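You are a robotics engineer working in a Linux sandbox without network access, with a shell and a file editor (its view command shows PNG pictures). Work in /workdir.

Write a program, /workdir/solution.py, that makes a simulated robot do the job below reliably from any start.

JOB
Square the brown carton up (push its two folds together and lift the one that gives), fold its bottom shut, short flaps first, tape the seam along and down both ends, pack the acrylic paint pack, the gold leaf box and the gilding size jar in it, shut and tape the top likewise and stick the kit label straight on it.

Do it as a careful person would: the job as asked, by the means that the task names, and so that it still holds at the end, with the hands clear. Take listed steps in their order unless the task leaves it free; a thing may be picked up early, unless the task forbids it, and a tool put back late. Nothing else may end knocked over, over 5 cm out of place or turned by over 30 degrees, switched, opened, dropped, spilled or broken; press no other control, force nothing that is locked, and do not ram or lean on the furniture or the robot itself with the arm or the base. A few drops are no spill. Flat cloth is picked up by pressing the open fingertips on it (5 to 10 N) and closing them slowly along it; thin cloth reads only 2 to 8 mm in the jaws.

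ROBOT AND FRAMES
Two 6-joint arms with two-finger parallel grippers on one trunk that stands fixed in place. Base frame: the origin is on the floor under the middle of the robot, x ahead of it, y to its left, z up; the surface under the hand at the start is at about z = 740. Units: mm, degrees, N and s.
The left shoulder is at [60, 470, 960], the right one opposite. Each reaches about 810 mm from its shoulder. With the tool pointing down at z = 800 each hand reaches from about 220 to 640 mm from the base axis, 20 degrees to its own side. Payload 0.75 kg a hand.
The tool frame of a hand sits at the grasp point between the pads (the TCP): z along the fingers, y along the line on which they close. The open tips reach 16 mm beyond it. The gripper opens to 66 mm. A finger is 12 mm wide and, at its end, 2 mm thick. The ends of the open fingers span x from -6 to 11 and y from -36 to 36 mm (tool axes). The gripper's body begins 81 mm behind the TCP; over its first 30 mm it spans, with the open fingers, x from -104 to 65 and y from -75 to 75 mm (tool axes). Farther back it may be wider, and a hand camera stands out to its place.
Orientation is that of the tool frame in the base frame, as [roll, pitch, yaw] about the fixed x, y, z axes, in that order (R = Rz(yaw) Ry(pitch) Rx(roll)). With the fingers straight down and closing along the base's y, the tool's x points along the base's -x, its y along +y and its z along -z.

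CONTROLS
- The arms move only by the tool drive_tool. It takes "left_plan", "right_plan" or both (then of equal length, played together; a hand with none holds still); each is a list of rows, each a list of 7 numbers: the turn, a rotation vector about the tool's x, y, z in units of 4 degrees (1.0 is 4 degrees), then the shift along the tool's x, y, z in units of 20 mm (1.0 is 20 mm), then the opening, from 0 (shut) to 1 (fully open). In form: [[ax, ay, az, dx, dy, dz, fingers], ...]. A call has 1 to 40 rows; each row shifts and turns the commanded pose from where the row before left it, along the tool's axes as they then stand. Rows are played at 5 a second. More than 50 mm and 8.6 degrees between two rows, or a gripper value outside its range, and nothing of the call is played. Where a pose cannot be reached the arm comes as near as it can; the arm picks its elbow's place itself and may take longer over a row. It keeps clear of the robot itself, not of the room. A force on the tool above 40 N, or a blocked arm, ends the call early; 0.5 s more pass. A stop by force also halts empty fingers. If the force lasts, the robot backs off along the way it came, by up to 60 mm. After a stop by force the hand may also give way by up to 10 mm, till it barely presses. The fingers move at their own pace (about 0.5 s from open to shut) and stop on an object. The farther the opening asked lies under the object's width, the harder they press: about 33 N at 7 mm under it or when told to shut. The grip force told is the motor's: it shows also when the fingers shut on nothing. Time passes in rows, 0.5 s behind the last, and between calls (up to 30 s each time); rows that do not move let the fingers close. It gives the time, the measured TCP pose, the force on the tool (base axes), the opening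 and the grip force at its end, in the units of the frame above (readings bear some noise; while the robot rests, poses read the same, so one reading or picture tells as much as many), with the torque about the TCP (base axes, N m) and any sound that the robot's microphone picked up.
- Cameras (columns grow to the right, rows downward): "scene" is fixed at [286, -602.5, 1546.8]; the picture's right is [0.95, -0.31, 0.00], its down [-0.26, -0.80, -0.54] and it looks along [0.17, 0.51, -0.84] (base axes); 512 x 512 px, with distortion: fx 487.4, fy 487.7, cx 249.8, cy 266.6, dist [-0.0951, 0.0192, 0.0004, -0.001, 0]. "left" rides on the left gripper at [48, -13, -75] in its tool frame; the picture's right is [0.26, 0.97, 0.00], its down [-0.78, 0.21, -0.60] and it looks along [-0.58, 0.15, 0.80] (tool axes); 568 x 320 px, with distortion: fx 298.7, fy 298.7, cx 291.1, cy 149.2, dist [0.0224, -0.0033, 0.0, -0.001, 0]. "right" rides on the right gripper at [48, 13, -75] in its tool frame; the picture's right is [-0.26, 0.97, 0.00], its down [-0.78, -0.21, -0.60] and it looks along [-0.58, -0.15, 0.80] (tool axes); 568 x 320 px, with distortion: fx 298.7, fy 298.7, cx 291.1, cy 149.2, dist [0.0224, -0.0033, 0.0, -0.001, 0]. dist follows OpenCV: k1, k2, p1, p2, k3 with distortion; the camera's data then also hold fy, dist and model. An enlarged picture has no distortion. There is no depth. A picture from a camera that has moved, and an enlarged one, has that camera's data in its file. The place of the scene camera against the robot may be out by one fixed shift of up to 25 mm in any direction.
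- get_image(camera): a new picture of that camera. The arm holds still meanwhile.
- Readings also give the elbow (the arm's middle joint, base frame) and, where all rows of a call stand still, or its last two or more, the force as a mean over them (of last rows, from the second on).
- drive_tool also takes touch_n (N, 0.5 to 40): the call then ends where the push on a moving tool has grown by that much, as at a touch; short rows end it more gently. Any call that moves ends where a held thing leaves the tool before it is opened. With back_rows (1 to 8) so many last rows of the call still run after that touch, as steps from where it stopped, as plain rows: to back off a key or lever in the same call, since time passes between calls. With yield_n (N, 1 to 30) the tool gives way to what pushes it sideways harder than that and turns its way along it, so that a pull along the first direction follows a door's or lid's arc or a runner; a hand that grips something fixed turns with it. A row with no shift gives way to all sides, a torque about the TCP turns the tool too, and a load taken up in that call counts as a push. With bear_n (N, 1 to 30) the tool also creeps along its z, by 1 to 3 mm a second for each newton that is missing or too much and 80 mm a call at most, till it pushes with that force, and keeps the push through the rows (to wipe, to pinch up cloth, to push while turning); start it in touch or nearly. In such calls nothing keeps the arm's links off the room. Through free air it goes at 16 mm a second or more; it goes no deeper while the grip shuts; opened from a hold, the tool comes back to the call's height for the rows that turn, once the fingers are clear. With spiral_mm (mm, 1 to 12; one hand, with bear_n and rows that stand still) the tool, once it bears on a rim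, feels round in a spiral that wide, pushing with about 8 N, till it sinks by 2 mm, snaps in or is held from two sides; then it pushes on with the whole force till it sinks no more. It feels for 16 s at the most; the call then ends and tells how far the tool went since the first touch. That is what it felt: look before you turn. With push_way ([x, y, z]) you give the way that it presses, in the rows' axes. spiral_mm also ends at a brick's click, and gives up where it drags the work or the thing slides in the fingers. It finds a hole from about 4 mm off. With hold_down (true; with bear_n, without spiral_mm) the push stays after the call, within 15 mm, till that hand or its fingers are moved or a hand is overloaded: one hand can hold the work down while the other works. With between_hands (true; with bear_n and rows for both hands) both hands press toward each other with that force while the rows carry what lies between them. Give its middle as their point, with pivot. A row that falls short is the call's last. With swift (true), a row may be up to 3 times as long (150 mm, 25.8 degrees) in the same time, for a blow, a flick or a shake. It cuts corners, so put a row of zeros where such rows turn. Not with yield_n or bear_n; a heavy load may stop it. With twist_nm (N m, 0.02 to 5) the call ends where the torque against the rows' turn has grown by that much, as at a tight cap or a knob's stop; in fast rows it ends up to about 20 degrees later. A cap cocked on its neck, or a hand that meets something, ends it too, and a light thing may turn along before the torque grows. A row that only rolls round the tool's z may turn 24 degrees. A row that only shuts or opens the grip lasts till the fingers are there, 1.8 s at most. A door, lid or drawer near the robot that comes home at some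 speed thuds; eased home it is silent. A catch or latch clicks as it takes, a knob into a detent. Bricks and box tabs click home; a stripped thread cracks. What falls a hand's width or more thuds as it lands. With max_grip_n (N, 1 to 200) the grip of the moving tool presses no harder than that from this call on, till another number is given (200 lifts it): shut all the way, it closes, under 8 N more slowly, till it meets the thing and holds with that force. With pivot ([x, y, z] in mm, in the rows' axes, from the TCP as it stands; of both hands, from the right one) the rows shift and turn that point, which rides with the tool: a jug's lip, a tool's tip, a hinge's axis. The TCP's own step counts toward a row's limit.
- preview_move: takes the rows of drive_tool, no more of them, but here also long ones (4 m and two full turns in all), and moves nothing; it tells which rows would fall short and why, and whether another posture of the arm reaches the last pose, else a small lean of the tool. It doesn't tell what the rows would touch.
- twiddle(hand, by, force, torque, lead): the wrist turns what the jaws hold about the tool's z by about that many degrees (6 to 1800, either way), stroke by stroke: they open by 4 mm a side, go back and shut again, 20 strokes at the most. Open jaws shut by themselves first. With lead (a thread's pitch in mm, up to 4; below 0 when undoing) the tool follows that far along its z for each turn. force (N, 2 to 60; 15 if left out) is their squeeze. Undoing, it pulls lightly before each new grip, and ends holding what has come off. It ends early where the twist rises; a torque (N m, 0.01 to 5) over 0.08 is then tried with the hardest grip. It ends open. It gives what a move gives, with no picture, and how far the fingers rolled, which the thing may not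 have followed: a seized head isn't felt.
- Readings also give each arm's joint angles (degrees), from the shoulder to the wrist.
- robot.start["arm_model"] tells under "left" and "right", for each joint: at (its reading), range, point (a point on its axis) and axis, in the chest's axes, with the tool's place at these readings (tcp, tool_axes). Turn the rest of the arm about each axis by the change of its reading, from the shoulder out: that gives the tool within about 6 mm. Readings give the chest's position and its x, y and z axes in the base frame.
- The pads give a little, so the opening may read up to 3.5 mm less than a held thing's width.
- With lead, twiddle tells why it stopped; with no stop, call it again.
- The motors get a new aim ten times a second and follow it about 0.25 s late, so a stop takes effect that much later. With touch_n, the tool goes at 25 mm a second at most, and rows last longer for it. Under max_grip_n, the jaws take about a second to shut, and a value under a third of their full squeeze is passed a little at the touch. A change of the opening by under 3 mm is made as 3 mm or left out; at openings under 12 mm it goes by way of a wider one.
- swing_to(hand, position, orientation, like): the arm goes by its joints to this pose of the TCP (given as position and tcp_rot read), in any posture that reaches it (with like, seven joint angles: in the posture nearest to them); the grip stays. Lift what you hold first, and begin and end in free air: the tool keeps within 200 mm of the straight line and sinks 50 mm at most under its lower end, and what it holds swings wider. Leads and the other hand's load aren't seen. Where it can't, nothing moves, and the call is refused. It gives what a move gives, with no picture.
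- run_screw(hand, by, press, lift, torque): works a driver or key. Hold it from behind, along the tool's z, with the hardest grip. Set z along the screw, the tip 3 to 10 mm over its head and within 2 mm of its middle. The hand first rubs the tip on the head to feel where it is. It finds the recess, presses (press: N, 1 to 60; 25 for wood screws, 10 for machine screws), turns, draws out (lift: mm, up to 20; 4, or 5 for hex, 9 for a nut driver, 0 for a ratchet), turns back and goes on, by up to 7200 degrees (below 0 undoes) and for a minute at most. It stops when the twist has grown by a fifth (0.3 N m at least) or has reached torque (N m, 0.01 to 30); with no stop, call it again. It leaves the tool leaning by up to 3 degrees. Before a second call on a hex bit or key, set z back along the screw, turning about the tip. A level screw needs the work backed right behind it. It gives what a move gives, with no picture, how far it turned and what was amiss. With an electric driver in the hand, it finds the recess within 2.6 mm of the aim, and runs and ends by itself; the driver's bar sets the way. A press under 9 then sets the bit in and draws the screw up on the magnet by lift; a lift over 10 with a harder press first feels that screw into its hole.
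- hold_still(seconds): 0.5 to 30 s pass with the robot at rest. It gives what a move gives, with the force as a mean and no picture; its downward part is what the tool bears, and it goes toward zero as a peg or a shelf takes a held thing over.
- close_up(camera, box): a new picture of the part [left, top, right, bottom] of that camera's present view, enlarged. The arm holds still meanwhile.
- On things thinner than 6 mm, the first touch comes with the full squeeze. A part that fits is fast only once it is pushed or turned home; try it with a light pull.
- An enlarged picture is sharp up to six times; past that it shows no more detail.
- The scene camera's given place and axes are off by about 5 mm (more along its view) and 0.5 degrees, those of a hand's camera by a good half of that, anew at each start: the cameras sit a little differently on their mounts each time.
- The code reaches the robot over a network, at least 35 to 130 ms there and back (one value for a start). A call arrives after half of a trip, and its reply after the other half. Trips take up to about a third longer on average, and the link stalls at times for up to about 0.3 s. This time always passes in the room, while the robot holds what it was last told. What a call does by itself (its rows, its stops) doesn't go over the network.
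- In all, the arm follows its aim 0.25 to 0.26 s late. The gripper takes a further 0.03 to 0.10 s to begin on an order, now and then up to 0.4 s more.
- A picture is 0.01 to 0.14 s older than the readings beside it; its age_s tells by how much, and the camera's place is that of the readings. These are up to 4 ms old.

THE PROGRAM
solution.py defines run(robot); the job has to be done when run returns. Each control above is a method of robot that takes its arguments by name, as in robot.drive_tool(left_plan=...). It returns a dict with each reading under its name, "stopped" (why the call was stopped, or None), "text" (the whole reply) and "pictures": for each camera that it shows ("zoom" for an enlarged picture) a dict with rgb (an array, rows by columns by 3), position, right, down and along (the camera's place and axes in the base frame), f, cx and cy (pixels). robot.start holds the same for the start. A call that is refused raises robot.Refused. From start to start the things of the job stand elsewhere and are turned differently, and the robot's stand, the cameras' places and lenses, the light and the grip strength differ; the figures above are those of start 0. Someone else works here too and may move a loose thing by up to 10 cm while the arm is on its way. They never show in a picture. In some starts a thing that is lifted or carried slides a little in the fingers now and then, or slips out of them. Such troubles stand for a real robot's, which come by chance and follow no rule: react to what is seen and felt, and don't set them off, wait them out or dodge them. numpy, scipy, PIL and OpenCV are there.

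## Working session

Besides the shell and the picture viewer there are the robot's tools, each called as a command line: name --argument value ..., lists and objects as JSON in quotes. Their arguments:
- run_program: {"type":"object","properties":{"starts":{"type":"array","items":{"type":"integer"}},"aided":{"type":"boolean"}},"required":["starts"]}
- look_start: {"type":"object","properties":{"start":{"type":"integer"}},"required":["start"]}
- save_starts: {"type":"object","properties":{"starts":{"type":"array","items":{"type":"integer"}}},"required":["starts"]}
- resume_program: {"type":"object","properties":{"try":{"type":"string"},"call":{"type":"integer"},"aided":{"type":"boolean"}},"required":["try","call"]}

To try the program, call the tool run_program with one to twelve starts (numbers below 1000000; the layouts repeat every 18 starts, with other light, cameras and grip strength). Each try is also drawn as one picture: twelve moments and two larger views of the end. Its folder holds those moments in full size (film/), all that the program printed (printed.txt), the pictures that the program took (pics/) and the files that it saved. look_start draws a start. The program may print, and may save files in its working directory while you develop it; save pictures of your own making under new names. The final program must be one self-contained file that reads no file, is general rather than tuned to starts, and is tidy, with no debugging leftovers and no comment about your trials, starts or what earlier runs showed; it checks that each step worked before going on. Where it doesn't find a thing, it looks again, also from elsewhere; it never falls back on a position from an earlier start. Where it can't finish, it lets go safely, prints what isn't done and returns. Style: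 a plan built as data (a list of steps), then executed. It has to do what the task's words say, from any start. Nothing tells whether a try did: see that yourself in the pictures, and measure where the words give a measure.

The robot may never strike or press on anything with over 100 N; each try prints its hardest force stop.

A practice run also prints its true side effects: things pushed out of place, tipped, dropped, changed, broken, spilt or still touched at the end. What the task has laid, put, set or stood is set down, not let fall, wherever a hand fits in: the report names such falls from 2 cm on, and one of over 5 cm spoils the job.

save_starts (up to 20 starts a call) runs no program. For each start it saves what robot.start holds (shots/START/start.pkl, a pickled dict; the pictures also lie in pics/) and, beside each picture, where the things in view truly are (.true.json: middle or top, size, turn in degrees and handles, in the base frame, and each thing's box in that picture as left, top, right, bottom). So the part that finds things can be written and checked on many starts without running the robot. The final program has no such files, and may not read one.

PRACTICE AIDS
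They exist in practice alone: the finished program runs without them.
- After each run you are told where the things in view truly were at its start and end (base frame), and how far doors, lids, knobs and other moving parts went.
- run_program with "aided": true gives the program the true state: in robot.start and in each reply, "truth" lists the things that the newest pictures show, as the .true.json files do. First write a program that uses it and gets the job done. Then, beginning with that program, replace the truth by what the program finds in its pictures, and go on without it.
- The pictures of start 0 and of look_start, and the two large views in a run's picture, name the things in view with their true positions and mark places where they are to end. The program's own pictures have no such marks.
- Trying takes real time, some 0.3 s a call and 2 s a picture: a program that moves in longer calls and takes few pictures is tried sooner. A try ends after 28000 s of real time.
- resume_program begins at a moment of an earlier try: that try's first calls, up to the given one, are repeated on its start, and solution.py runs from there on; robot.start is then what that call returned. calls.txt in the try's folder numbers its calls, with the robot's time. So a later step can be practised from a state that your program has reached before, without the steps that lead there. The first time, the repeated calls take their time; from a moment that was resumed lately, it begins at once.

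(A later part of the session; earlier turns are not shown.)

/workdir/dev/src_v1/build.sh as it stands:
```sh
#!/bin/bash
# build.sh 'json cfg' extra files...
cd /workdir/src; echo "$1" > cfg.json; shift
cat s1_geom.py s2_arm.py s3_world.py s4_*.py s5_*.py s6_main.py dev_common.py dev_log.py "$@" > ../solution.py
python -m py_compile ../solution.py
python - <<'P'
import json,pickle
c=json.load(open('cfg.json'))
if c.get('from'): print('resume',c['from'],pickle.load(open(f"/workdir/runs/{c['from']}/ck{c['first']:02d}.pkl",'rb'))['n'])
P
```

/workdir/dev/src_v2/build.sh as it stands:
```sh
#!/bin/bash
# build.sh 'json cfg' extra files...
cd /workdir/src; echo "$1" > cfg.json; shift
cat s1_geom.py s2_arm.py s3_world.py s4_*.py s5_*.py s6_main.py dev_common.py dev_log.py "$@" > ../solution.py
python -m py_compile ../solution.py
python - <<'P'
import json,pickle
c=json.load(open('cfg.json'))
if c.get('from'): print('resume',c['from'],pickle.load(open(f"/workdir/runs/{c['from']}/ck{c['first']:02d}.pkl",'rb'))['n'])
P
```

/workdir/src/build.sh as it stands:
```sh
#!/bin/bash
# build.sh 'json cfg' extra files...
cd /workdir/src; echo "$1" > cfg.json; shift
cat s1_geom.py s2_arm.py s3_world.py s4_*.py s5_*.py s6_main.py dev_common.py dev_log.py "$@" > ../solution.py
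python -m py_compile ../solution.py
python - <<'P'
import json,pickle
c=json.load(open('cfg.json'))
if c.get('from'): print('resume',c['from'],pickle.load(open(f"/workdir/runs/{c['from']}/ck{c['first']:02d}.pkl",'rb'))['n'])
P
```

```bash
cd /workdir/src; cat /tmp/dall.sh; cat dry.py; cat dev_common.py; cat dev_log.py; cat /tmp/lg.sh
```

```text
cd /workdir/src; export OMP_NUM_THREADS=1 OPENBLAS_NUM_THREADS=1
(timeout ${T:-560} python -u dry.py ${1:-0,1,2,3,4,5,6,7,8} > /tmp/d1.txt 2>&1 &  timeout ${T:-560} python -u dry.py ${2:-9,10,11,12,13,14,15,16,17} > /tmp/d2.txt 2>&1; wait); cat /tmp/d1.txt /tmp/d2.txt
"""planning dry run: python dry.py layouts [-v]"""
import sys
for f in('s1_geom','s2_arm','s3_world','s4_1pic','s4_2eyes','s5_steps','s6_main','dev_common'): exec(compile(open(f'/workdir/src/{f}.py').read(),f,'exec'))
V='-v' in sys.argv; THR=12 if V else 5.5
class Fake:
    class Refused(Exception): pass
    def __init__(s,n): s.start=pickle.load(open(f'/workdir/shots/{n}/start.pkl','rb'))
ROWS=[0]; NEAR_ARMS=[99,'']; STEP=['']
def drive(self,rows,**o):
    n=len(next(iter(rows.values()))); ROWS[0]+=n+3
    B=[a.balls(rows[a][:,:6],rows[a][:,6]) if a in rows else a.body()[None] for a in self.arms]
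    g=ball_gaps(*B).min()
    if g<NEAR_ARMS[0]: NEAR_ARMS[:]=g,STEP[0]+'/'+LEG[0]
    for a,r in rows.items():
        if np.abs(r[0,:6]-a.row[:6]).max()>36: print('   !! jump',STEP[0],a.name,a.row[:6],r[0,:6])
        a.row=r[-1].copy(); a.read=a.row[:6].copy(); a.width=max(a.row[6]*JAWS,0)
        if a.row[6]==0: a.width=3
tape_shows=lambda *a:True
LEG=['']; _pl=Rig.play
def _play(s,*l,**o): LEG[0]=l[0].name+l[0].arm.name[0]; _pl(s,*l,**o); LEG[0]+='+'
Rig.play=_play
Grasp.holds=True; Rig.drive=drive; Rig.wait=lambda s,t:None
for k in('find','confirm'): setattr(Eyes,k,lambda s,*a,**k:True)
_T=Track.__init__
def _init(s,arm,legs,room,*a,**k): s.room=room; _T(s,arm,legs,room,*a,**k)
Track.__init__=_init
def why(t):
    if t.rows is None: return t.arm.name[0]+':reach'
    Q=t.rows[:,:6]; js=joint_spare(Q)
    leg=lambda i:next(n for n,sp in t.spans.items() if i<sp[-1].stop)
    if js<=t.spare+.01:
        m=np.minimum(Q-JOINT_LOW-3,JOINT_HIGH-Q-3); m[:,2]=Q[:,2]-22; m[1:]=np.minimum(m[1:],35-np.abs(np.diff(Q,axis=0))); i,j=np.unravel_index(m.argmin(),m.shape)
        return f'{t.arm.name[0]}:q{j+1}={Q[i,j]:.0f}@{leg(i)}'
    B=t.balls(); i=t.room.gaps(B).argmin(); b=B[i,FIRST_FOREARM_BALL:]; D=np.array([x.distance(b[:,:3])-b[:,3] for x in t.room.boxes]); k,j=np.unravel_index(D.argmin(),D.shape)
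    if D.min()-3>t.spare+.01: return f'{t.arm.name[0]}:table@{leg(i)}'
    return f'{t.arm.name[0]}:box{origin(t.room.boxes[k].pose).round().astype(int)}ball{j}@{leg(i)}'
_f=feasible; LOG=[]
def feasible(o,what):
    if o is not None and (V or o.spare<THR):
        m=f'{STEP[0][:11]}/{what[:6]}: {o.spare:.0f}'+''.join(' '+why(t) for t in getattr(o,'tracks',[o]) if t.spare<THR)+(f' lim {o.limit:.0f}' if getattr(o,'limit',99)<THR else '')
        if m not in LOG and not (m.startswith('pack') and o.spare>2.5 and not V): LOG.append(m)
    return _f(o,what)
_sa=set_aside
def set_aside(job,items,moves): LOG.append('ASIDE@'+STEP[0][:9]); _sa(job,items,moves)
def make(n):
    job=Job(Fake(n)); Eyes.survey=lambda s:fill_scene(s.scene,n); return job
def dry(n,upto=99):
    job=make(n); t0=time.time(); ROWS[0]=0; NEAR_ARMS[:]=99,''; LOG.clear(); places=[]
    for st in PLAN[:upto]:
        STEP[0]=st.name; t=time.time()
        try: st.do(job); require(st.check(job),'check')
        except Trouble as e: print(n,'FAIL',st.name,e,LOG); return job
        c=job.scene.carton
        if 'ready' in st.name: places.append((*origin(c.base if c.shear<45 else c.pose)[:2].round().astype(int).tolist(),round(heading(c.pose))))
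        if V: print(f'{st.name:30s} {time.time()-t:.1f}s',show(c),LOG); LOG.clear()
    print(n,f'ok {time.time()-t0:.0f}s sim {ROWS[0]/5:.0f}s arms {NEAR_ARMS[0]:.0f} ({NEAR_ARMS[1]})',places,LOG); return job
if __name__=='__main__' and len(sys.argv)>1:
    for n in (range(18) if sys.argv[1]=='all' else map(int,sys.argv[1].split(','))): dry(n)


# ============================================================ development overlay
import json, glob, pickle, sys, types, time, os
np.set_printoptions(precision=1, suppress=True, linewidth=220)
EDGE = [210,300,215,230,278,275,275,272,245,280,278,215,280,235,272,262,282,245]
LEFT_EDGE = [440,500,470,365,450,490,500,500,480,420,500,370,380,430,370,400,500,480]
LEAF = [685,775,605,680,730,725,728,690,695,755,735,655,728,690,728,712,675,690]
HUB = [(478,-527,22),(554,-472,38),(495,-405,27),(466,-470,-12),(522,-499,11),(569,-372,23),(519,-466,17),(546,-341,3),(487,-438,13),(535,-567,-8),(532,-430,29),(461,-646,-1),(519,-550,12),(455,-503,10),(566,-594,2),(504,-558,13),(523,-476,7),(491,-488,-5)]
CAL = {8:{'right':vec(-0.45,-0.49,0.79,0.71,-0.83,-1.02),'left':vec(-0.82,-0.12,0.14,2.3,0.44,1.24)},13:{'right':vec(-0.52,-0.89,1.04,0.73,-0.91,-0.36),'left':vec(0.55,0.19,-0.46,-3.3,2.12,1.6)}}
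WALLS = ('front','right','back','left')
def kabsch(P,Q):
    a,b=P.mean(0),Q.mean(0); U,_,Vt=np.linalg.svd((Q-b).T@(P-a)); T=np.eye(4); T[:3,:3]=U@np.diag([1,1,np.linalg.det(U@Vt)])@Vt; T[:3,3]=b-T[:3,:3]@a
    return T
def true_carton(things, old=None):
    T={t['name']:t for t in things}; g=lambda n:T.get('brown carton'+n)
    an=[t['now'] if w!='back' else 180-t['now'] for w in WALLS[1:] if (t:=g(f' {w} wall'))]
    fl=np.array([[(g(f' {w} {e} flap') or {}).get('now',np.nan) for w in WALLS] for e in('bottom','top')],float)
    if old is not None: fl=np.where(np.isnan(fl),old.flaps,fl)
    c=Carton(np.eye(4),an[0] if an else (old.shear if old else FLAT),np.nan_to_num(fl)); pan=c.boxes(); P,Q=[],[]
    for i,w in enumerate(WALLS):
        for j,n in enumerate((f' {w} wall' if i else '',f' {w} bottom flap',f' {w} top flap')):
            if g(n): P.append(origin(pan[3*i+j].pose)); Q.append(g(n)['centre'])
    if len(P)<3 or np.linalg.svd(np.array(P)-np.mean(P,0))[1][1]<10: return None
    c.pose=kabsch(np.array(P),np.array(Q,float)); return c
def tidy(c):
    if abs(c.pose[2,2])>.7:
        c=c.upright(); return replace(c,pose=shift(*origin(c.pose))@rot_z(heading(c.pose)))
    if c.pose[2,1]>0:
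        b=c.base; return replace(Carton.lying(shift(*origin(b)[:2],TABLE)@rot_z(heading(b)),c.shear),flaps=c.flaps)
    return c
def foot(t): return shift(*t['centre'][:2],t['foot_top_z'][0])@rot_z(t['yaw'])
def layout_things(n):
    T={}
    for f in glob.glob(f'/workdir/shots/{n}/pics/*.true.json'):
        for t in json.load(open(f))['things']: T[t['name']]=t
    return T
def fill_scene(scene,n):
    T=layout_things(n); t=T.get('brown carton') or dict(centre=[505,-75],yaw=-128)
    scene.carton=Carton.lying(shift(*t['centre'][:2],TABLE)@rot_z(t['yaw']+90),FLAT)
    if 'brown carton' not in T and true_carton(T.values()): scene.carton=tidy(true_carton(T.values()))
    for it in scene.items: it.pose=foot(T[it.name])
    t=T['kit label']; scene.feeder.pose=shift(*t['centre'][:2],TABLE)@rot_z(t['yaw']+90)@shift(26)
    x,y,a=HUB[n]; scene.gun.pose=shift(x,y,TABLE+GUN_HEIGHT)@rot_z(a)@shift(*-ROLL)
    scene.near_edge,scene.left_edge=EDGE[n],LEFT_EDGE[n]; scene.unseen=[]
    scene.leaflet.pose=shift(LEAF[n],-175,TABLE)
def layout_of(start):
    T={t['name']:t for t in start['truth']}; score=[]
    for n in range(18):
        L=layout_things(n); score.append(np.mean([np.linalg.norm(vec(*L[k]['centre'])-T[k]['centre']) for k in T if k in L and 'centre' in T[k]]))
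    return int(np.argmin(score))
def show(c):
    if abs(c.pose[2,2])>.7:
        c=c.upright(); return f"up {origin(c.pose)} az {heading(c.pose):.1f} tilt {np.degrees(np.arccos(min(1,c.pose[2,2]))):.0f} sh {c.shear:.0f} fl {c.flaps[0].round()} {c.flaps[1].round()}"
    return f"ly {origin(c.pose)} x {c.pose[:3,0]*100} z {c.pose[:3,2]*100} sh {c.shear:.0f} fl {np.abs(c.flaps).max(1).round()}"

def draw(p,boxes,others,scale=1.):
    im=cv2.undistort(p.shot['rgb'],p.lens,vec(*p.shot.get('dist',[0]*5)))[...,::-1].copy(); im[p.shown<.5,0]=np.minimum(im[p.shown<.5,0],200)+40
    im=cv2.resize(im,None,fx=scale,fy=scale,interpolation=cv2.INTER_CUBIC)
    o=outline_of(boxes,origin(p.pose),4,others); pts=place(invert(p.pose),o.on(boxes)); n=o.normals@p.pose[:3,:3]
    for c in set(o.colours):
        k=o.colours==c; off,found,vis=p.find_edges(c,pts[k],n[k],4)
        for uv,a,f,v in zip(p.pixels(pts[k]),off,found,vis):
            if v: cv2.circle(im,tuple((((uv+.5)*scale-.5)*16).round().astype(int).tolist()),24,(0,255,0) if f and abs(a)<3 else (0,255,255) if f else (0,0,255),-1,cv2.LINE_AA,4)
    return im
def strip(ims,h=320): return np.hstack([cv2.resize(i,(int(i.shape[1]*h/i.shape[0]),h),interpolation=cv2.INTER_AREA) for i in ims])


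# ---- logging and checkpoints
CFG = json.load(open('/workdir/src/cfg.json'))
STRENGTH={}; T0=time.time(); LOGF = open('log.txt','w'); NCALL=[0]; LAST={}; TRUTH={}
def log(*a): LOGF.write(' '.join(map(str,a))+'\n'); LOGF.flush()
_call=Rig.call
def call(self,control,**k):
    if NCALL[0]==CFG.get('calls'): NCALL[0]+=1; raise Enough()
    NCALL[0]+=1; r=_call(self,control,**k); LAST.update(r)
    for h in('left','right'): STRENGTH[h]=max(STRENGTH.get(h,0),r.get(h+'_grip_force',0))
    for t in r.get('truth') or []:
        if r.get('pictures'): TRUTH[t['name']]=FRESH[t['name']]=t
    for l in r['text'].split('\n'):
        if l.startswith('heard'): log('     ',l)
    if r.get('stopped'): log('      STOP',r['stopped'])
    return r
Rig.call=call
def status(a):
    e=invert(a.target)@a.pose
    return f"{a.name[0]} {origin(a.pose).round().astype(int)} e{origin(a.pose)-origin(a.target)} r{np.linalg.norm(turn_of(e)):.1f} F{np.round(LAST.get(a.name+'_force',[0])).astype(int)} w{a.width:.1f}"+(f' q{a.joints.round().astype(int)} dq{(a.joints-a.row[:6]).round().astype(int)}' if CFG.get('q') else '')
_play=Rig.play
def play(self,*legs,**o):
    if legs[0].name in CFG.get('split',[]) and len(legs[0].stretches)>CFG.get('chunk',1):
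        k=CFG.get('chunk',1)
        for i in range(0,len(legs[0].stretches),k):
            play(self,*(l._replace(stretches=l.stretches[i:i+k]) for l in legs),**o)
        return
    try: _play(self,*legs,**o)
    finally:
        if legs[0].name not in CFG.get('mute',['near','leave','in','shut','open','above','up']): log(f"  {NCALL[0]:4d} {legs[0].name:8s}",' | '.join(status(l.arm) for l in legs))
    if legs[0].name in CFG.get('snap',[]) : snap(self,legs[0].name)
Rig.play=play
def snap(rig,tag):
    if 'zoom' in CFG and tag not in('carton','items'): r=rig.call('close_up',camera='scene',box=CFG['zoom']); im=r['pictures']['zoom']
    else: r=rig.call('get_image',camera='scene'); im=r['pictures']['scene']
    cv2.imwrite(f'snap_{NCALL[0]:04d}_{tag}.jpg',im['rgb'][...,::-1])
    if r.get('truth'):
        c=true_carton(r['truth'])
        log('       true',*([[t['centre'],t.get('yaw'),t.get('tilt')] for t in r['truth'] if t['name'] in CFG['watch']] if 'watch' in CFG else [show(c) if c else None]))
        for a in rig.arms:
            for t in r['truth']:
                if a.load.weight and t['name'] in CFG.get('watch',[]) and 'carton' not in t['name']: log('       in hand',place(invert(a.pose),place(GAUGE[0],t['centre'])))
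    for h in CFG.get('hands',[]): cv2.imwrite(f'snap_{NCALL[0]:04d}_{tag}_{h}.jpg',rig.call('get_image',camera=h)['pictures'][h]['rgb'][...,::-1])
    return r
_swing=Rig.swing
def swing(self,arm,j): log('      swing',arm.name,arm.joints,j); _swing(self,arm,j)
Rig.swing=swing
def enc(v):
    if isinstance(v,(Carton,Thing)): return ('@',type(v).__name__,{k:enc(x) for k,x in v.__dict__.items()})
    if isinstance(v,Box): return ('@','Box',v._asdict())
    if isinstance(v,list): return [enc(x) for x in v]
    return v
def dec(v):
    if isinstance(v,tuple) and v and isinstance(v[0],str) and v[0]=='@': return globals()[v[1]](**{k:dec(x) for k,x in v[2].items() if k!='spot'})
    if isinstance(v,list): return [dec(x) for x in v]
    return v
def cameras(E): return [E.fixed,*E.hands.values()]
def state(job):
    arms={a.name:{k:(v.__dict__ if k=='load' else v) for k,v in a.__dict__.items()} for a in job.rig.arms}
    return dict(n=NCALL[0],arms=arms,scene={k:enc(v) for k,v in job.scene.__dict__.items()},cams=[(c.error,c.mount,c.table_tone) for c in cameras(job.eyes)],truth=TRUTH,gauge=GAUGE[0])
def save_state(job,name): pickle.dump(state(job),open(name,'wb'))
def load_state(job,name):
    S=pickle.load(open(name,'rb')); NCALL[0]=S['n']; TRUTH.update(S['truth']); GAUGE[0]=S['gauge']
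    for a in job.rig.arms:
        for k,v in S['arms'][a.name].items(): setattr(a,k,Load(**v) if k=='load' else v)
    for k,v in S['scene'].items(): setattr(job.scene,k,dec(v))
    for a,b in zip(job.scene.items,Scene().items): a.across=b.across
    for c,v in zip(cameras(job.eyes),S['cams']): c.error,c.mount,c.table_tone=v
GAUGE=[np.eye(4)]; FRESH={}
def versus(thing):
    if thing.pose is None: return 'none'
    if isinstance(thing,Carton):
        t=true_carton(FRESH.values())
        if t is None: return show(thing)
        t=t.at(GAUGE[0]@t.pose); return show(thing)+'\n             true '+show(t)
    n={'tape gun':'red tape gun','label feeder':'kit label'}.get(thing.name,thing.name); c=origin(thing.boxes()[0].pose if n=='kit label' else thing.pose); s=f'{thing.name} {c[:2]} {heading(thing.pose):.0f}'
    t=FRESH.get(n)
    if t and n!='leaflet': s+=f" err {(c-place(GAUGE[0],t['centre']))[:2]} {wrap(heading(thing.pose)-t['yaw']-90*(n=='kit label')-heading(GAUGE[0]),180) if thing.turns else 0:.1f}"
    return s
FITS=[]; SHOTS=[]
_P=Picture.__init__
def _pinit(s,camera,shot,body):
    _P(s,camera,shot,body); s.shot=shot; s.n=NCALL[0]
    if CFG.get('rec'): pickle.dump(dict(cam=camera.name,shot=shot,body=body,read=s.read),open(f'p{NCALL[0]:04d}.pkl','wb'))
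Picture.__init__=_pinit
_refine=Eyes.refine
def refine(s,thing,pictures,*a,**k): r=_refine(s,thing,pictures,*a,**k); FITS.append((r,pictures,s.surroundings(thing))); return r
Eyes.refine=refine
def spy(name):
    old=getattr(Eyes,name)
    def new(s,thing,*a,**k):
        FITS.clear(); FRESH.clear(); n=NCALL[0]; r='raised'
        try: r=old(s,thing,*a,**k); return r
        finally:
            if FITS:
                last=[f for f in FITS if f[1] is FITS[-1][1]]; b=max(last,key=lambda f:f[0].fit.score); f=b[0].fit
                log(f'    {n:4d} {name} {r} [{f.matched}/{f.shown} d{f.doubt:.1f} n{len(FITS)} p{len(b[1])}]',versus(thing))
                cv2.imwrite(f'look_{n:04d}_{name}.jpg',strip([draw(p,b[0].thing.boxes(),b[2]) for p in b[1][-4:]]))
    setattr(Eyes,name,new)
spy('find'); spy('confirm')
_survey=Eyes.survey
def survey(s):
    _survey(s); FRESH.update(TRUTH); t=true_carton(TRUTH.values())
    if t: GAUGE[0]=s.scene.carton.pose@invert(tidy(t).pose)
    log('    edges',s.scene.near_edge,s.scene.left_edge,'gauge',place(GAUGE[0],(400,-100,740))-(400,-100,740),f'{heading(GAUGE[0]):.1f}','offs',*(a.offsets for a in s.rig.arms))
    for th in s.scene.things(): log('      ',versus(th).split('\n')[0])
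Eyes.survey=survey
_cal=Eyes.calibrate
def calibrate(s,*a): r=_cal(s,*a); log('    calibrated',r.fit.matched,r.fit.shown,len(a[1])); return r
Eyes.calibrate=calibrate
class Enough(Exception): pass
def run(robot):
    import traceback,builtins
    first=CFG.get('first',0)
    if CFG.get('from'): robot.start['pictures']=pickle.load(open(f"/workdir/runs/{CFG['from']}/start.pkl",'rb'))['pictures']
    pickle.dump(dict(robot.start),open('start.pkl','wb'))
    job=Job(robot); count=[0]
    if CFG.get('from'): load_state(job,f"/workdir/runs/{CFG['from']}/ck{first:02d}.pkl")
    def say(*a):
        log('!!',*a); builtins.print(*a)
        if 'Setback' in a[0]:
            snap(job.rig,'setback'); count[0]+=1
            if count[0]>CFG.get('setbacks',99): raise Enough()
    globals()['print']=say
    def wrapped(i,step):
        def do(job): log(f'== {i} {step.name} (call {NCALL[0]}, t {LAST.get("time",0):.0f}, real {time.time()-T0:.0f})'); step.do(job)
        def check(job):
            r=step.check(job)
            if r and not os.path.exists(f'ck{i+1:02d}.pkl'): save_state(job,f'ck{i+1:02d}.pkl')
            return r
        return step._replace(do=do,check=check)
    try:
        plan=[wrapped(i,s) for i,s in enumerate(PLAN)][first:CFG.get('upto',99)]
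        for step in work_through(job,plan): print('Not done:',step.name)
        if 'experiment' in globals(): experiment(job)
        log('end',NCALL[0],STRENGTH,f'real {time.time()-T0:.0f}'); save_state(job,'ck99.pkl')
    except Enough: log('enough')
    except Exception:
        log(traceback.format_exc(limit=-4)); snap(job.rig,'fail')
#!/bin/bash
# compact log
grep -v "heard: rip\|confirm True\|^             true" /workdir/runs/$1/log.txt | sed 's/  */ /g; s/\. / /g; s/\.\]/]/g' | cut -c1-${2:-170}
```

```bash
cd /workdir/src; ./build.sh '{"rec":1}'; T=500 /tmp/dall.sh 0,13,3 2,8,11
```

```text
0 ok 31s sim 816s arms -18 (tape the bottom/leaver) [(375, -120, -90)] ['lay the fla/square: 5 lim 5', 'ASIDE@lay the f', 'ASIDE@lay the f', 'stand it to/turn t: 5 l:table@move', 'ASIDE@stand it ']
13 ok 58s sim 794s arms -18 (tape the bottom/leaver) [(375, -160, -90)] ['lay the fla/square: 5 lim 5', 'ASIDE@lay the f', 'ASIDE@pack the ']
3 ok 74s sim 797s arms -18 (tape the bottom/leaver) [(375, -140, -90)] ['lay the fla/square: 5 lim 5', 'ASIDE@lay the f', 'ASIDE@lay the f']
2 ok 83s sim 840s arms -18 (tape the bottom/leaver) [(355, -120, -78)] ['lay the fla/square: 4 lim 4', 'ASIDE@lay the f', 'lay it on i/turn t: 5 l:table@move lim 5', 'ASIDE@lay it on', 'ASIDE@lay it on']
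8 ok 24s sim 807s arms -18 (tape the bottom/leaver) [(375, -120, -90)] ['lay the fla/square: 5 lim 5', 'ASIDE@lay the f', 'ASIDE@pack the ']
11 ok 95s sim 783s arms -18 (tape the bottom/leaver) [(375, -200, -102)] ['lay the fla/square: 1 l:q2=66@take lim 5', 'ASIDE@lay the f', 'ASIDE@lay the f', 'lay the fla/square: 1 l:q2=66@take']
```

run_program --starts '[54,55,56,57,58,60]' --aided true

```text
start 54: the program ran to its end; ended at 1821 s after 780 calls; force stops 1, the hardest at 40 N; side effects: none; picture: runs/088_start54/film.png
truly, at the start (base frame, mm): brown carton middle [408.0, -153.0, 742.0], turned -72.0 degrees; acrylic paint pack middle [326.0, 235.0, 754.0], turned -7.0 degrees; brown carton inside top [366.0, -167.0, 818.0], turned -72.0 degrees; gold leaf box middle [314.0, 110.0, 756.0], turned 82.0 degrees; gilding size jar middle [406.0, 82.0, 760.0], turned -163.0 degrees; kit label middle [539.0, 114.0, 815.0], turned -102.0 degrees; brown carton left bottom flap middle [318.0, -151.0, 748.0], turned to 0.0 degrees (shut 90.0, open 0.0); brown carton front bottom flap middle [324.0, -181.0, 742.0], turned to 0.0 degrees (shut 90.0, open 0.0); brown carton left wall middle [399.0, -124.0, 748.0], turned to 2.0 degrees (shut 90.0, open 0.0); brown carton back bottom flap middle [370.0, -323.0, 751.0], turned to 0.0 degrees (shut 90.0, open 0.0); brown carton back wall middle [455.0, -296.0, 751.0], turned to 178.0 degrees (shut 90.0, open 0.0); brown carton left top flap middle [480.0, -98.0, 748.0], turned to 0.0 degrees (shut 90.0, open 0.0); brown carton front top flap middle [493.0, -126.0, 742.0], turned to 0.0 degrees (shut 90.0, open 0.0); brown carton right bottom flap middle [383.0, -351.0, 744.0], turned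 to -0.0 degrees (shut 90.0, open 0.0); brown carton right wall middle [464.0, -324.0, 744.0], turned to 2.0 degrees (shut 90.0, open 0.0); label feeder middle [564.0, 108.0, 777.0], turned -102.0 degrees
truly, at the end (base frame, mm): brown carton middle [414.0, -60.0, 793.0], turned -92.0 degrees; acrylic paint pack middle [515.0, 409.0, 754.0], turned 0.0 degrees; brown carton inside top [338.0, -57.0, 748.0], turned -92.0 degrees; gold leaf box middle [290.0, 407.0, 756.0], turned -2.0 degrees; gilding size jar middle [388.0, 408.0, 761.0], turned -167.0 degrees; kit label middle [539.0, 114.0, 815.0], turned -103.0 degrees; brown carton right top flap middle [333.0, -178.0, 875.0], turned to -19.3 degrees (shut 90.0, open 0.0); brown carton left top flap middle [341.0, 24.0, 869.0], turned to 38.6 degrees (shut 90.0, open 0.0); brown carton front top flap middle [434.0, -61.0, 876.0], turned to -31.6 degrees (shut 90.0, open 0.0); brown carton back top flap middle [237.0, -56.0, 873.0], turned to -37.2 degrees (shut 90.0, open 0.0); brown carton right wall middle [333.0, -165.0, 792.0], turned to 88.5 degrees (shut 90.0, open 0.0); brown carton left wall middle [342.0, 48.0, 792.0], turned to 88.5 degrees (shut 90.0, open 0.0); brown carton back wall middle [261.0, -57.0, 792.0], turned to 91.5 degrees (shut 90.0, open 0.0); brown carton right bottom flap middle [334.0, -127.0, 746.0], turned to 89.7 degrees (shut 90.0, open 0.0); brown carton left bottom flap middle [341.0, 10.0, 746.0], turned to 89.7 degrees (shut 90.0, open 0.0); brown carton back bottom flap middle [299.0, -59.0, 742.0], turned to 90.0 degrees (shut 90.0, open 0.0)
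truly, parts that move: brown carton left bottom flap turns from 90 (shut) to 0 (open) degrees: 0 at the start, 0 to 114.6 on the way, 89.7 at the end; brown carton front bottom flap turns from 90 (shut) to 0 (open) degrees: 0 at the start, 0 to 90.3 on the way, 90 at the end; brown carton left wall turns from 90 (shut) to 0 (open) degrees: 2 at the start, 2 to 135 on the way, 88.5 at the end; brown carton back bottom flap turns from 90 (shut) to 0 (open) degrees: 0 at the start, 0 to 90 on the way, 90 at the end; brown carton back wall turns from 90 (shut) to 0 (open) degrees: 178 at the start, 45 to 178 on the way, 91.5 at the end; brown carton left top flap turns from 90 (shut) to 0 (open) degrees: 0 at the start, 0 to 70.4 on the way, 38.6 at the end; brown carton front top flap turns from 90 (shut) to 0 (open) degrees: 0 at the start, -58.4 to 2.2 on the way, -31.6 at the end; brown carton right bottom flap turns from 90 (shut) to 0 (open) degrees: -0 at the start, -0.5 to 126.3 on the way, 89.7 at the end
Setback at 'square the carton up': a move was stopped: stopped in row 8 (left hand): the force on the tool passed its limit at 40 N (the readings are from after the stop); the commanded pose is now the measured one
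Setback at 'square the carton up': cannot find the carton
Setback at 'lay the flat carton ready': cannot find the carton
Setback at 'lay the flat carton ready': cannot find the carton
Setback at 'spread the short flaps': it has not worked
Setback at 'spread the short flaps': it has not worked
Setback at 'spread the short flaps': it has not worked
Setback at 'spread the short flaps': it has not worked
Not done: spread the short flaps
Not done: pack the acrylic paint pack
Not done: pack the gold leaf box
Not done: pack the gilding size jar
Not done: draw it over for taping
Not done: fold the short top flaps
Not done: fold the long top flaps
Not done: tape the top
Not done: stick the label on

start 55: the program ran to its end; ended at 944 s after 282 calls; force stops 0; side effects: none; picture: runs/088_start55/film.png
truly, at the start (base frame, mm): acrylic paint pack middle [425.0, 234.0, 754.0], turned 60.0 degrees; brown carton inside top [492.0, -138.0, 818.0], turned -95.0 degrees; gold leaf box middle [480.0, 84.0, 756.0], turned 150.0 degrees; gilding size jar middle [600.0, 207.0, 760.0], turned 169.0 degrees; kit label middle [646.0, 70.0, 815.0], turned -104.0 degrees; brown carton front bottom flap middle [448.0, -134.0, 742.0], turned to 0.0 degrees (shut 90.0, open 0.0); brown carton back bottom flap middle [434.0, -283.0, 751.0], turned to 0.0 degrees (shut 90.0, open 0.0); brown carton left bottom flap middle [455.0, -104.0, 748.0], turned to 0.0 degrees (shut 90.0, open 0.0); brown carton right bottom flap middle [435.0, -313.0, 744.0], turned to -0.0 degrees (shut 90.0, open 0.0); brown carton left wall middle [540.0, -112.0, 748.0], turned to 2.0 degrees (shut 90.0, open 0.0); brown carton back wall middle [523.0, -291.0, 751.0], turned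 to 178.0 degrees (shut 90.0, open 0.0); brown carton right wall middle [520.0, -322.0, 744.0], turned to 2.0 degrees (shut 90.0, open 0.0); label feeder middle [671.0, 64.0, 777.0], turned -104.0 degrees
truly, at the end (base frame, mm): brown carton middle [419.0, -112.0, 742.0], turned -94.0 degrees; acrylic paint pack middle [425.0, 234.0, 754.0], turned 60.0 degrees; brown carton inside top [375.0, -109.0, 818.0], turned -94.0 degrees; gold leaf box middle [480.0, 84.0, 756.0], turned 150.0 degrees; gilding size jar middle [600.0, 207.0, 760.0], turned 169.0 degrees; kit label middle [646.0, 70.0, 815.0], turned -104.0 degrees; red tape gun middle [543.0, -506.0, 769.0], turned 36.0 degrees; label feeder middle [671.0, 64.0, 777.0], turned -104.0 degrees; brown carton right top flap middle [491.0, -297.0, 744.0], turned to -0.0 degrees (shut 90.0, open 0.0); brown carton back top flap middle [497.0, -268.0, 751.0], turned to 0.0 degrees (shut 90.0, open 0.0); brown carton right wall middle [407.0, -292.0, 744.0], turned to 2.0 degrees (shut 90.0, open 0.0); brown carton back wall middle [409.0, -261.0, 751.0], turned to 178.0 degrees (shut 90.0, open 0.0); brown carton left top flap middle [506.0, -88.0, 748.0], turned to 0.0 degrees (shut 90.0, open 0.0); brown carton left wall middle [422.0, -82.0, 748.0], turned to 2.0 degrees (shut 90.0, open 0.0); brown carton right bottom flap middle [322.0, -285.0, 744.0], turned to -0.0 degrees (shut 90.0, open 0.0); brown carton back bottom flap middle [320.0, -255.0, 751.0], turned to 0.0 degrees (shut 90.0, open 0.0)
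truly, parts that move: brown carton front bottom flap turns from 90 (shut) to 0 (open) degrees: 0 at the start, -0.1 to 0.1 on the way, 0.1 at the end; brown carton back bottom flap turns from 90 (shut) to 0 (open) degrees: 0 at the start, 0 to 0 on the way, 0 at the end; brown carton left bottom flap turns from 90 (shut) to 0 (open) degrees: 0 at the start, 0 to 0.5 on the way, 0.3 at the end; brown carton right bottom flap turns from 90 (shut) to 0 (open) degrees: -0 at the start, -0 to -0 on the way, -0 at the end; brown carton left wall turns from 90 (shut) to 0 (open) degrees: 2 at the start, 2 to 2 on the way, 2 at the end; brown carton back wall turns from 90 (shut) to 0 (open) degrees: 178 at the start, 178 to 178 on the way, 178 at the end; brown carton right wall turns from 90 (shut) to 0 (open) degrees: 2 at the start, 2 to 2 on the way, 2 at the end; brown carton right top flap turns from 90 (shut) to 0 (open) degrees: -0 at the start, -0 to -0 on the way, -0 at the end
Setback at 'stand it bottom up': cannot find the carton
Setback at 'stand it bottom up': cannot find the carton
Setback at 'stand it bottom up': cannot find the carton
Setback at 'stand it bottom up': cannot find the carton
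Not done: stand it bottom up
Not done: fold the short bottom flaps
Not done: fold the long bottom flaps
Not done: tape the bottom
Not done: lay it on its side
Not done: stand it top up
Not done: spread the long flaps
Not done: spread the short flaps
Not done: pack the acrylic paint pack
Not done: pack the gold leaf box
Not done: pack the gilding size jar
Not done: draw it over for taping
Not done: fold the short top flaps
Not done: fold the long top flaps
Not done: tape the top
Not done: stick the label on

start 56: the program ran to its end; ended at 2092 s after 990 calls; force stops 0; side effects: none; picture: runs/088_start56/film.png
truly, at the start (base frame, mm): acrylic paint pack middle [340.0, 203.0, 754.0], turned -18.0 degrees; brown carton inside top [320.0, -102.0, 818.0], turned -73.0 degrees; gold leaf box middle [315.0, 95.0, 756.0], turned 180.0 degrees; gilding size jar middle [337.0, 315.0, 760.0], turned -67.0 degrees; kit label middle [470.0, 132.0, 815.0], turned -104.0 degrees; brown carton left wall middle [355.0, -61.0, 748.0], turned to 2.0 degrees (shut 90.0, open 0.0); brown carton left bottom flap middle [273.0, -85.0, 748.0], turned to 0.0 degrees (shut 90.0, open 0.0); brown carton front bottom flap middle [278.0, -115.0, 742.0], turned to 0.0 degrees (shut 90.0, open 0.0); brown carton left top flap middle [436.0, -37.0, 748.0], turned to 0.0 degrees (shut 90.0, open 0.0); brown carton back wall middle [406.0, -233.0, 751.0], turned to 178.0 degrees (shut 90.0, open 0.0); brown carton front top flap middle [448.0, -64.0, 742.0], turned to 0.0 degrees (shut 90.0, open 0.0); brown carton back bottom flap middle [321.0, -259.0, 751.0], turned to 0.0 degrees (shut 90.0, open 0.0); brown carton right wall middle [415.0, -262.0, 744.0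], turned to 2.0 degrees (shut 90.0, open 0.0); brown carton right bottom flap middle [333.0, -286.0, 744.0], turned to -0.0 degrees (shut 90.0, open 0.0); brown carton back top flap middle [491.0, -208.0, 751.0], turned to 0.0 degrees (shut 90.0, open 0.0); label feeder middle [495.0, 126.0, 777.0], turned -104.0 degrees
truly, at the end (base frame, mm): brown carton middle [416.0, -118.0, 792.0], turned -54.0 degrees; kit label middle [340.0, -183.0, 845.0], turned -143.0 degrees; brown carton left top flap middle [317.0, -109.0, 839.0], turned to 89.8 degrees (shut 90.0, open 0.0); brown carton back top flap middle [326.0, -191.0, 843.0], turned to 89.9 degrees (shut 90.0, open 0.0); brown carton front top flap middle [385.0, -141.0, 843.0], turned to 90.1 degrees (shut 90.0, open 0.0); brown carton left wall middle [293.0, -80.0, 792.0], turned to 87.4 degrees (shut 90.0, open 0.0); brown carton right top flap middle [395.0, -222.0, 839.0], turned to 89.8 degrees (shut 90.0, open 0.0); brown carton back wall middle [296.0, -214.0, 792.0], turned to 92.6 degrees (shut 90.0, open 0.0); brown carton right wall middle [419.0, -252.0, 792.0], turned to 87.4 degrees (shut 90.0, open 0.0); label feeder middle [496.0, 126.0, 777.0], turned -104.0 degrees; red tape gun middle [477.0, -421.0, 769.0], turned 29.0 degrees; leaflet middle [701.0, -62.0, 873.0], turned -88.0 degrees
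truly, parts that move: brown carton left wall turns from 90 (shut) to 0 (open) degrees: 2 at the start, 2 to 131.1 on the way, 87.4 at the end; brown carton left bottom flap turns from 90 (shut) to 0 (open) degrees: 0 at the start, 0 to 118.1 on the way, 89.7 at the end; brown carton front bottom flap turns from 90 (shut) to 0 (open) degrees: 0 at the start, -3.6 to 90.3 on the way, 89.9 at the end; brown carton left top flap turns from 90 (shut) to 0 (open) degrees: 0 at the start, -59.4 to 116.9 on the way, 89.8 at the end; brown carton back wall turns from 90 (shut) to 0 (open) degrees: 178 at the start, 48.9 to 178 on the way, 92.6 at the end; brown carton front top flap turns from 90 (shut) to 0 (open) degrees: 0 at the start, -63.3 to 90.2 on the way, 90.1 at the end; brown carton back bottom flap turns from 90 (shut) to 0 (open) degrees: 0 at the start, 0 to 90.3 on the way, 90 at the end; brown carton right wall turns from 90 (shut) to 0 (open) degrees: 2 at the start, 2 to 131.1 on the way, 87.4 at the end
Setback at 'lay the flat carton ready': cannot find the gold leaf box
Setback at 'lay the flat carton ready': it has not worked
Setback at 'square the carton up': a move was stopped: stopped in row 25 (right hand): the arm was blocked; the commanded pose is now the measured one
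Setback at 'fold the long bottom flaps': it has not worked
Setback at 'fold the long top flaps': it has not worked
Setback at 'tape the top': the tape does not cover the seam and both ends

start 57: the program ran to its end; ended at 1065 s after 347 calls; force stops 0; side effects: none; picture: runs/088_start57/film.png
truly, at the start (base frame, mm): brown carton middle [368.0, -118.0, 742.0], turned -62.0 degrees; acrylic paint pack middle [390.0, 236.0, 754.0], turned -79.0 degrees; brown carton inside top [329.0, -139.0, 818.0], turned -62.0 degrees; gold leaf box middle [362.0, 87.0, 756.0], turned -61.0 degrees; gilding size jar middle [454.0, 45.0, 760.0], turned 97.0 degrees; kit label middle [533.0, 109.0, 815.0], turned -88.0 degrees; brown carton back wall middle [439.0, -250.0, 751.0], turned to 178.0 degrees (shut 90.0, open 0.0); brown carton left wall middle [354.0, -92.0, 748.0], turned to 2.0 degrees (shut 90.0, open 0.0); brown carton front bottom flap middle [290.0, -160.0, 742.0], turned to 0.0 degrees (shut 90.0, open 0.0); brown carton back bottom flap middle [361.0, -292.0, 751.0], turned to 0.0 degrees (shut 90.0, open 0.0); brown carton left bottom flap middle [279.0, -132.0, 748.0], turned to 0.0 degrees (shut 90.0, open 0.0); brown carton right wall middle [454.0, -277.0, 744.0], turned to 2.0 degrees (shut 90.0, open 0.0); brown carton front top flap middle [446.0, -76.0, 742.0], turned to 0.0 degrees (shut 90.0, open 0.0); brown carton left top flap middle [428.0, -51.0, 748.0], turned to 0.0 degrees (shut 90.0, open 0.0); brown carton back top flap middle [517.0, -208.0, 751.0], turned to 0.0 degrees (shut 90.0, open 0.0); brown carton right bottom flap middle [379.0, -317.0, 744.0], turned to -0.0 degrees (shut 90.0, open 0.0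)
truly, at the end (base frame, mm): brown carton middle [348.0, -56.0, 742.0], turned -65.0 degrees; acrylic paint pack middle [390.0, 236.0, 754.0], turned -79.0 degrees; brown carton inside top [308.0, -75.0, 818.0], turned -65.0 degrees; gold leaf box middle [293.0, 466.0, 756.0], turned 0.0 degrees; gilding size jar middle [392.0, 461.0, 761.0], turned -114.0 degrees; kit label middle [533.0, 109.0, 815.0], turned -88.0 degrees; brown carton left top flap middle [410.0, 13.0, 772.0], turned to -0.0 degrees (shut 90.0, open 0.0); brown carton left wall middle [333.0, -23.0, 772.0], turned to 20.7 degrees (shut 90.0, open 0.0); label feeder middle [559.0, 110.0, 777.0], turned -88.0 degrees; brown carton front top flap middle [429.0, -18.0, 742.0], turned to 1.0 degrees (shut 90.0, open 0.0); brown carton left bottom flap middle [256.0, -60.0, 772.0], turned to 0.0 degrees (shut 90.0, open 0.0); brown carton back top flap middle [488.0, -145.0, 799.0], turned to -0.0 degrees (shut 90.0, open 0.0); red tape gun middle [432.0, -470.0, 769.0], turned -12.0 degrees; brown carton back wall middle [408.0, -183.0, 799.0], turned to 159.3 degrees (shut 90.0, open 0.0); brown carton front bottom flap middle [268.0, -93.0, 742.0], turned to 1.1 degrees (shut 90.0, open 0.0); leaflet middle [768.0, -245.0, 873.0], turned -101.0 degrees
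truly, parts that move: brown carton back wall turns from 90 (shut) to 0 (open) degrees: 178 at the start, 106.8 to 178 on the way, 159.3 at the end; brown carton left wall turns from 90 (shut) to 0 (open) degrees: 2 at the start, 2 to 73.2 on the way, 20.7 at the end; brown carton front bottom flap turns from 90 (shut) to 0 (open) degrees: 0 at the start, 0 to 1.1 on the way, 1.1 at the end; brown carton back bottom flap turns from 90 (shut) to 0 (open) degrees: 0 at the start, 0 to 0.2 on the way, 0.2 at the end; brown carton left bottom flap turns from 90 (shut) to 0 (open) degrees: 0 at the start, 0 to 0 on the way, 0 at the end; brown carton right wall turns from 90 (shut) to 0 (open) degrees: 2 at the start, 2 to 73.2 on the way, 20.7 at the end; brown carton front top flap turns from 90 (shut) to 0 (open) degrees: 0 at the start, 0 to 1 on the way, 1 at the end; brown carton left top flap turns from 90 (shut) to 0 (open) degrees: 0 at the start, 0 to 0 on the way, -0 at the end
Setback at 'lay the flat carton ready': cannot find the gold leaf box
Setback at 'square the carton up': cannot find the carton
Setback at 'lay the flat carton ready': cannot find the carton
Setback at 'lay the flat carton ready': cannot find the carton
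Setback at 'lay the flat carton ready': cannot find the carton
Not done: lay the flat carton ready
Not done: square the carton up
Not done: stand it bottom up
Not done: fold the short bottom flaps
Not done: fold the long bottom flaps
Not done: tape the bottom
Not done: lay it on its side
Not done: stand it top up
Not done: spread the long flaps
Not done: spread the short flaps
Not done: pack the acrylic paint pack
Not done: pack the gold leaf box
Not done: pack the gilding size jar
Not done: draw it over for taping
Not done: fold the short top flaps
Not done: fold the long top flaps
Not done: tape the top
Not done: stick the label on

start 58: the program ran to its end; ended at 2359 s after 991 calls; force stops 2, the hardest at 40 N; side effects: kit carton back top is still touched; kit carton front top is still touched; kit gun is still touched; picture: runs/088_start58/film.png
truly, at the start (base frame, mm): brown carton middle [474.0, -163.0, 742.0], turned -94.0 degrees; acrylic paint pack middle [449.0, 241.0, 754.0], turned -100.0 degrees; brown carton inside top [429.0, -160.0, 818.0], turned -94.0 degrees; gold leaf box middle [330.0, 33.0, 756.0], turned 97.0 degrees; gilding size jar middle [418.0, 95.0, 760.0], turned 103.0 degrees; kit label middle [555.0, 90.0, 815.0], turned -90.0 degrees; brown carton back bottom flap middle [375.0, -306.0, 751.0], turned to 0.0 degrees (shut 90.0, open 0.0); brown carton back wall middle [464.0, -312.0, 751.0], turned to 178.0 degrees (shut 90.0, open 0.0); label feeder middle [581.0, 90.0, 777.0], turned -90.0 degrees; brown carton right bottom flap middle [377.0, -337.0, 744.0], turned to -0.0 degrees (shut 90.0, open 0.0); brown carton front bottom flap middle [385.0, -157.0, 742.0], turned to 0.0 degrees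 (shut 90.0, open 0.0); brown carton right wall middle [462.0, -343.0, 744.0], turned to 2.0 degrees (shut 90.0, open 0.0); brown carton left bottom flap middle [391.0, -127.0, 748.0], turned to 0.0 degrees (shut 90.0, open 0.0); brown carton left wall middle [476.0, -133.0, 748.0], turned to 2.0 degrees (shut 90.0, open 0.0); brown carton back top flap middle [553.0, -318.0, 751.0], turned to 0.0 degrees (shut 90.0, open 0.0); brown carton right top flap middle [547.0, -348.0, 744.0], turned to -0.0 degrees (shut 90.0, open 0.0)
truly, at the end (base frame, mm): brown carton middle [418.0, -116.0, 792.0], turned -57.0 degrees; kit label middle [555.0, 90.0, 815.0], turned -90.0 degrees; brown carton left top flap middle [316.0, -101.0, 839.0], turned to 89.9 degrees (shut 90.0, open 0.0); red tape gun middle [483.0, -534.0, 769.0], turned 23.0 degrees; brown carton left wall middle [295.0, -70.0, 792.0], turned to 89.5 degrees (shut 90.0, open 0.0); brown carton front top flap middle [386.0, -137.0, 843.0], turned to 90.2 degrees (shut 90.0, open 0.0); brown carton back top flap middle [322.0, -180.0, 843.0], turned to 90.2 degrees (shut 90.0, open 0.0); brown carton right top flap middle [392.0, -216.0, 839.0], turned to 89.9 degrees (shut 90.0, open 0.0); brown carton right wall middle [413.0, -248.0, 792.0], turned to 89.5 degrees (shut 90.0, open 0.0); label feeder middle [581.0, 90.0, 777.0], turned -90.0 degrees
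truly, parts that move: brown carton back bottom flap turns from 90 (shut) to 0 (open) degrees: 0 at the start, 0 to 90.3 on the way, 90 at the end; brown carton back wall turns from 90 (shut) to 0 (open) degrees: 178 at the start, 48 to 178 on the way, 90.5 at the end; brown carton right bottom flap turns from 90 (shut) to 0 (open) degrees: -0 at the start, -0 to 130 on the way, 89.7 at the end; brown carton front bottom flap turns from 90 (shut) to 0 (open) degrees: 0 at the start, -0.4 to 90.3 on the way, 90 at the end; brown carton right wall turns from 90 (shut) to 0 (open) degrees: 2 at the start, 2 to 132 on the way, 89.5 at the end; brown carton left bottom flap turns from 90 (shut) to 0 (open) degrees: 0 at the start, 0 to 115.1 on the way, 89.7 at the end; brown carton left wall turns from 90 (shut) to 0 (open) degrees: 2 at the start, 2 to 132 on the way, 89.5 at the end; brown carton back top flap turns from 90 (shut) to 0 (open) degrees: 0 at the start, -62.8 to 90.3 on the way, 90.2 at the end
Setback at 'square the carton up': cannot find the carton
Setback at 'lay the flat carton ready': cannot find the carton
Setback at 'lay the flat carton ready': cannot find the carton
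Setback at 'lay the flat carton ready': cannot find the carton
Setback at 'tape the top': a move was stopped: stopped in row 5 (right hand): the force on the tool passed its limit at 40 N (the readings are from after the stop); the commanded pose is now the measured one

start 60: the program ran to its end; ended at 2588 s after 1134 calls; force stops 0; side effects: none; picture: runs/088_start60/film.png
truly, at the start (base frame, mm): brown carton middle [460.0, -75.0, 742.0], turned -90.0 degrees; acrylic paint pack middle [429.0, 318.0, 754.0], turned 0.0 degrees; brown carton inside top [415.0, -75.0, 818.0], turned -90.0 degrees; gold leaf box middle [557.0, 266.0, 756.0], turned -24.0 degrees; gilding size jar middle [459.0, 165.0, 760.0], turned -56.0 degrees; kit label middle [555.0, 140.0, 815.0], turned -90.0 degrees; brown carton front bottom flap middle [371.0, -75.0, 742.0], turned to 0.0 degrees (shut 90.0, open 0.0); brown carton left bottom flap middle [375.0, -45.0, 748.0], turned to 0.0 degrees (shut 90.0, open 0.0); brown carton back bottom flap middle [371.0, -225.0, 751.0], turned to 0.0 degrees (shut 90.0, open 0.0); brown carton right bottom flap middle [375.0, -255.0, 744.0], turned to -0.0 degrees (shut 90.0, open 0.0); brown carton left wall middle [460.0, -45.0, 748.0], turned to 2.0 degrees (shut 90.0, open 0.0); brown carton back wall middle [460.0, -225.0, 751.0], turned to 178.0 degrees (shut 90.0, open 0.0); brown carton right wall middle [460.0, -255.0, 744.0], turned to 2.0 degrees (shut 90.0, open 0.0); brown carton left top flap middle [545.0, -45.0, 748.0], turned to 0.0 degrees (shut 90.0, open 0.0); brown carton front top flap middle [549.0, -75.0, 742.0], turned to 0.0 degrees (shut 90.0, open 0.0); brown carton back top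 flap middle [549.0, -225.0, 751.0], turned to 0.0 degrees (shut 90.0, open 0.0)
truly, at the end (base frame, mm): brown carton middle [380.0, 5.0, 792.0], turned -79.0 degrees; acrylic paint pack middle [297.0, 27.0, 761.0], turned -170.0 degrees; gold leaf box middle [282.0, -57.0, 763.0], turned -170.0 degrees; kit label middle [555.0, 140.0, 815.0], turned -90.0 degrees; brown carton left top flap middle [292.0, 58.0, 839.0], turned to 89.7 degrees (shut 90.0, open 0.0); brown carton right top flap middle [317.0, -77.0, 839.0], turned to 89.7 degrees (shut 90.0, open 0.0); brown carton front top flap middle [343.0, -2.0, 845.0], turned to 87.2 degrees (shut 90.0, open 0.0); brown carton left wall middle [285.0, 95.0, 792.0], turned to 89.9 degrees (shut 90.0, open 0.0); brown carton back top flap middle [267.0, -17.0, 843.0], turned to 89.5 degrees (shut 90.0, open 0.0); brown carton right wall middle [324.0, -115.0, 792.0], turned to 89.9 degrees (shut 90.0, open 0.0); brown carton back wall middle [229.0, -24.0, 792.0], turned to 90.1 degrees (shut 90.0, open 0.0); label feeder middle [581.0, 140.0, 777.0], turned -90.0 degrees
truly, parts that move: brown carton front bottom flap turns from 90 (shut) to 0 (open) degrees: 0 at the start, 0 to 90.2 on the way, 90 at the end; brown carton left bottom flap turns from 90 (shut) to 0 (open) degrees: 0 at the start, 0 to 114.7 on the way, 89.7 at the end; brown carton back bottom flap turns from 90 (shut) to 0 (open) degrees: 0 at the start, 0 to 90.3 on the way, 90 at the end; brown carton right bottom flap turns from 90 (shut) to 0 (open) degrees: -0 at the start, -0 to 125.4 on the way, 89.7 at the end; brown carton left wall turns from 90 (shut) to 0 (open) degrees: 2 at the start, 2 to 135 on the way, 89.9 at the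 end; brown carton back wall turns from 90 (shut) to 0 (open) degrees: 178 at the start, 45 to 178 on the way, 90.1 at the end; brown carton right wall turns from 90 (shut) to 0 (open) degrees: 2 at the start, 2 to 135 on the way, 89.9 at the end; brown carton left top flap turns from 90 (shut) to 0 (open) degrees: 0 at the start, -62.5 to 121.1 on the way, 89.7 at the end
Setback at 'square the carton up': cannot find the carton
Setback at 'square the carton up': it has not worked
Setback at 'fold the long bottom flaps': the jaws have missed a flap
Setback at 'tape the bottom': the tape does not cover the seam and both ends
Setback at 'tape the bottom': a move was stopped: stopped in row 30 (right hand): the held thing left the tool; the commanded pose is now the measured one
Setback at 'stand it top up': it has not worked
Setback at 'tape the top': the tape does not cover the seam and both ends
Setback at 'draw it over for taping': no room or reach to shut and tape the carton
Setback at 'draw it over for taping': no room or reach to shut and tape the carton
Setback at 'draw it over for taping': no room or reach to shut and tape the carton
Setback at 'draw it over for taping': no room or reach to shut and tape the carton
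Not done: draw it over for taping
Not done: fold the short top flaps
Not done: fold the long top flaps
Not done: tape the top
Not done: stick the label on
```

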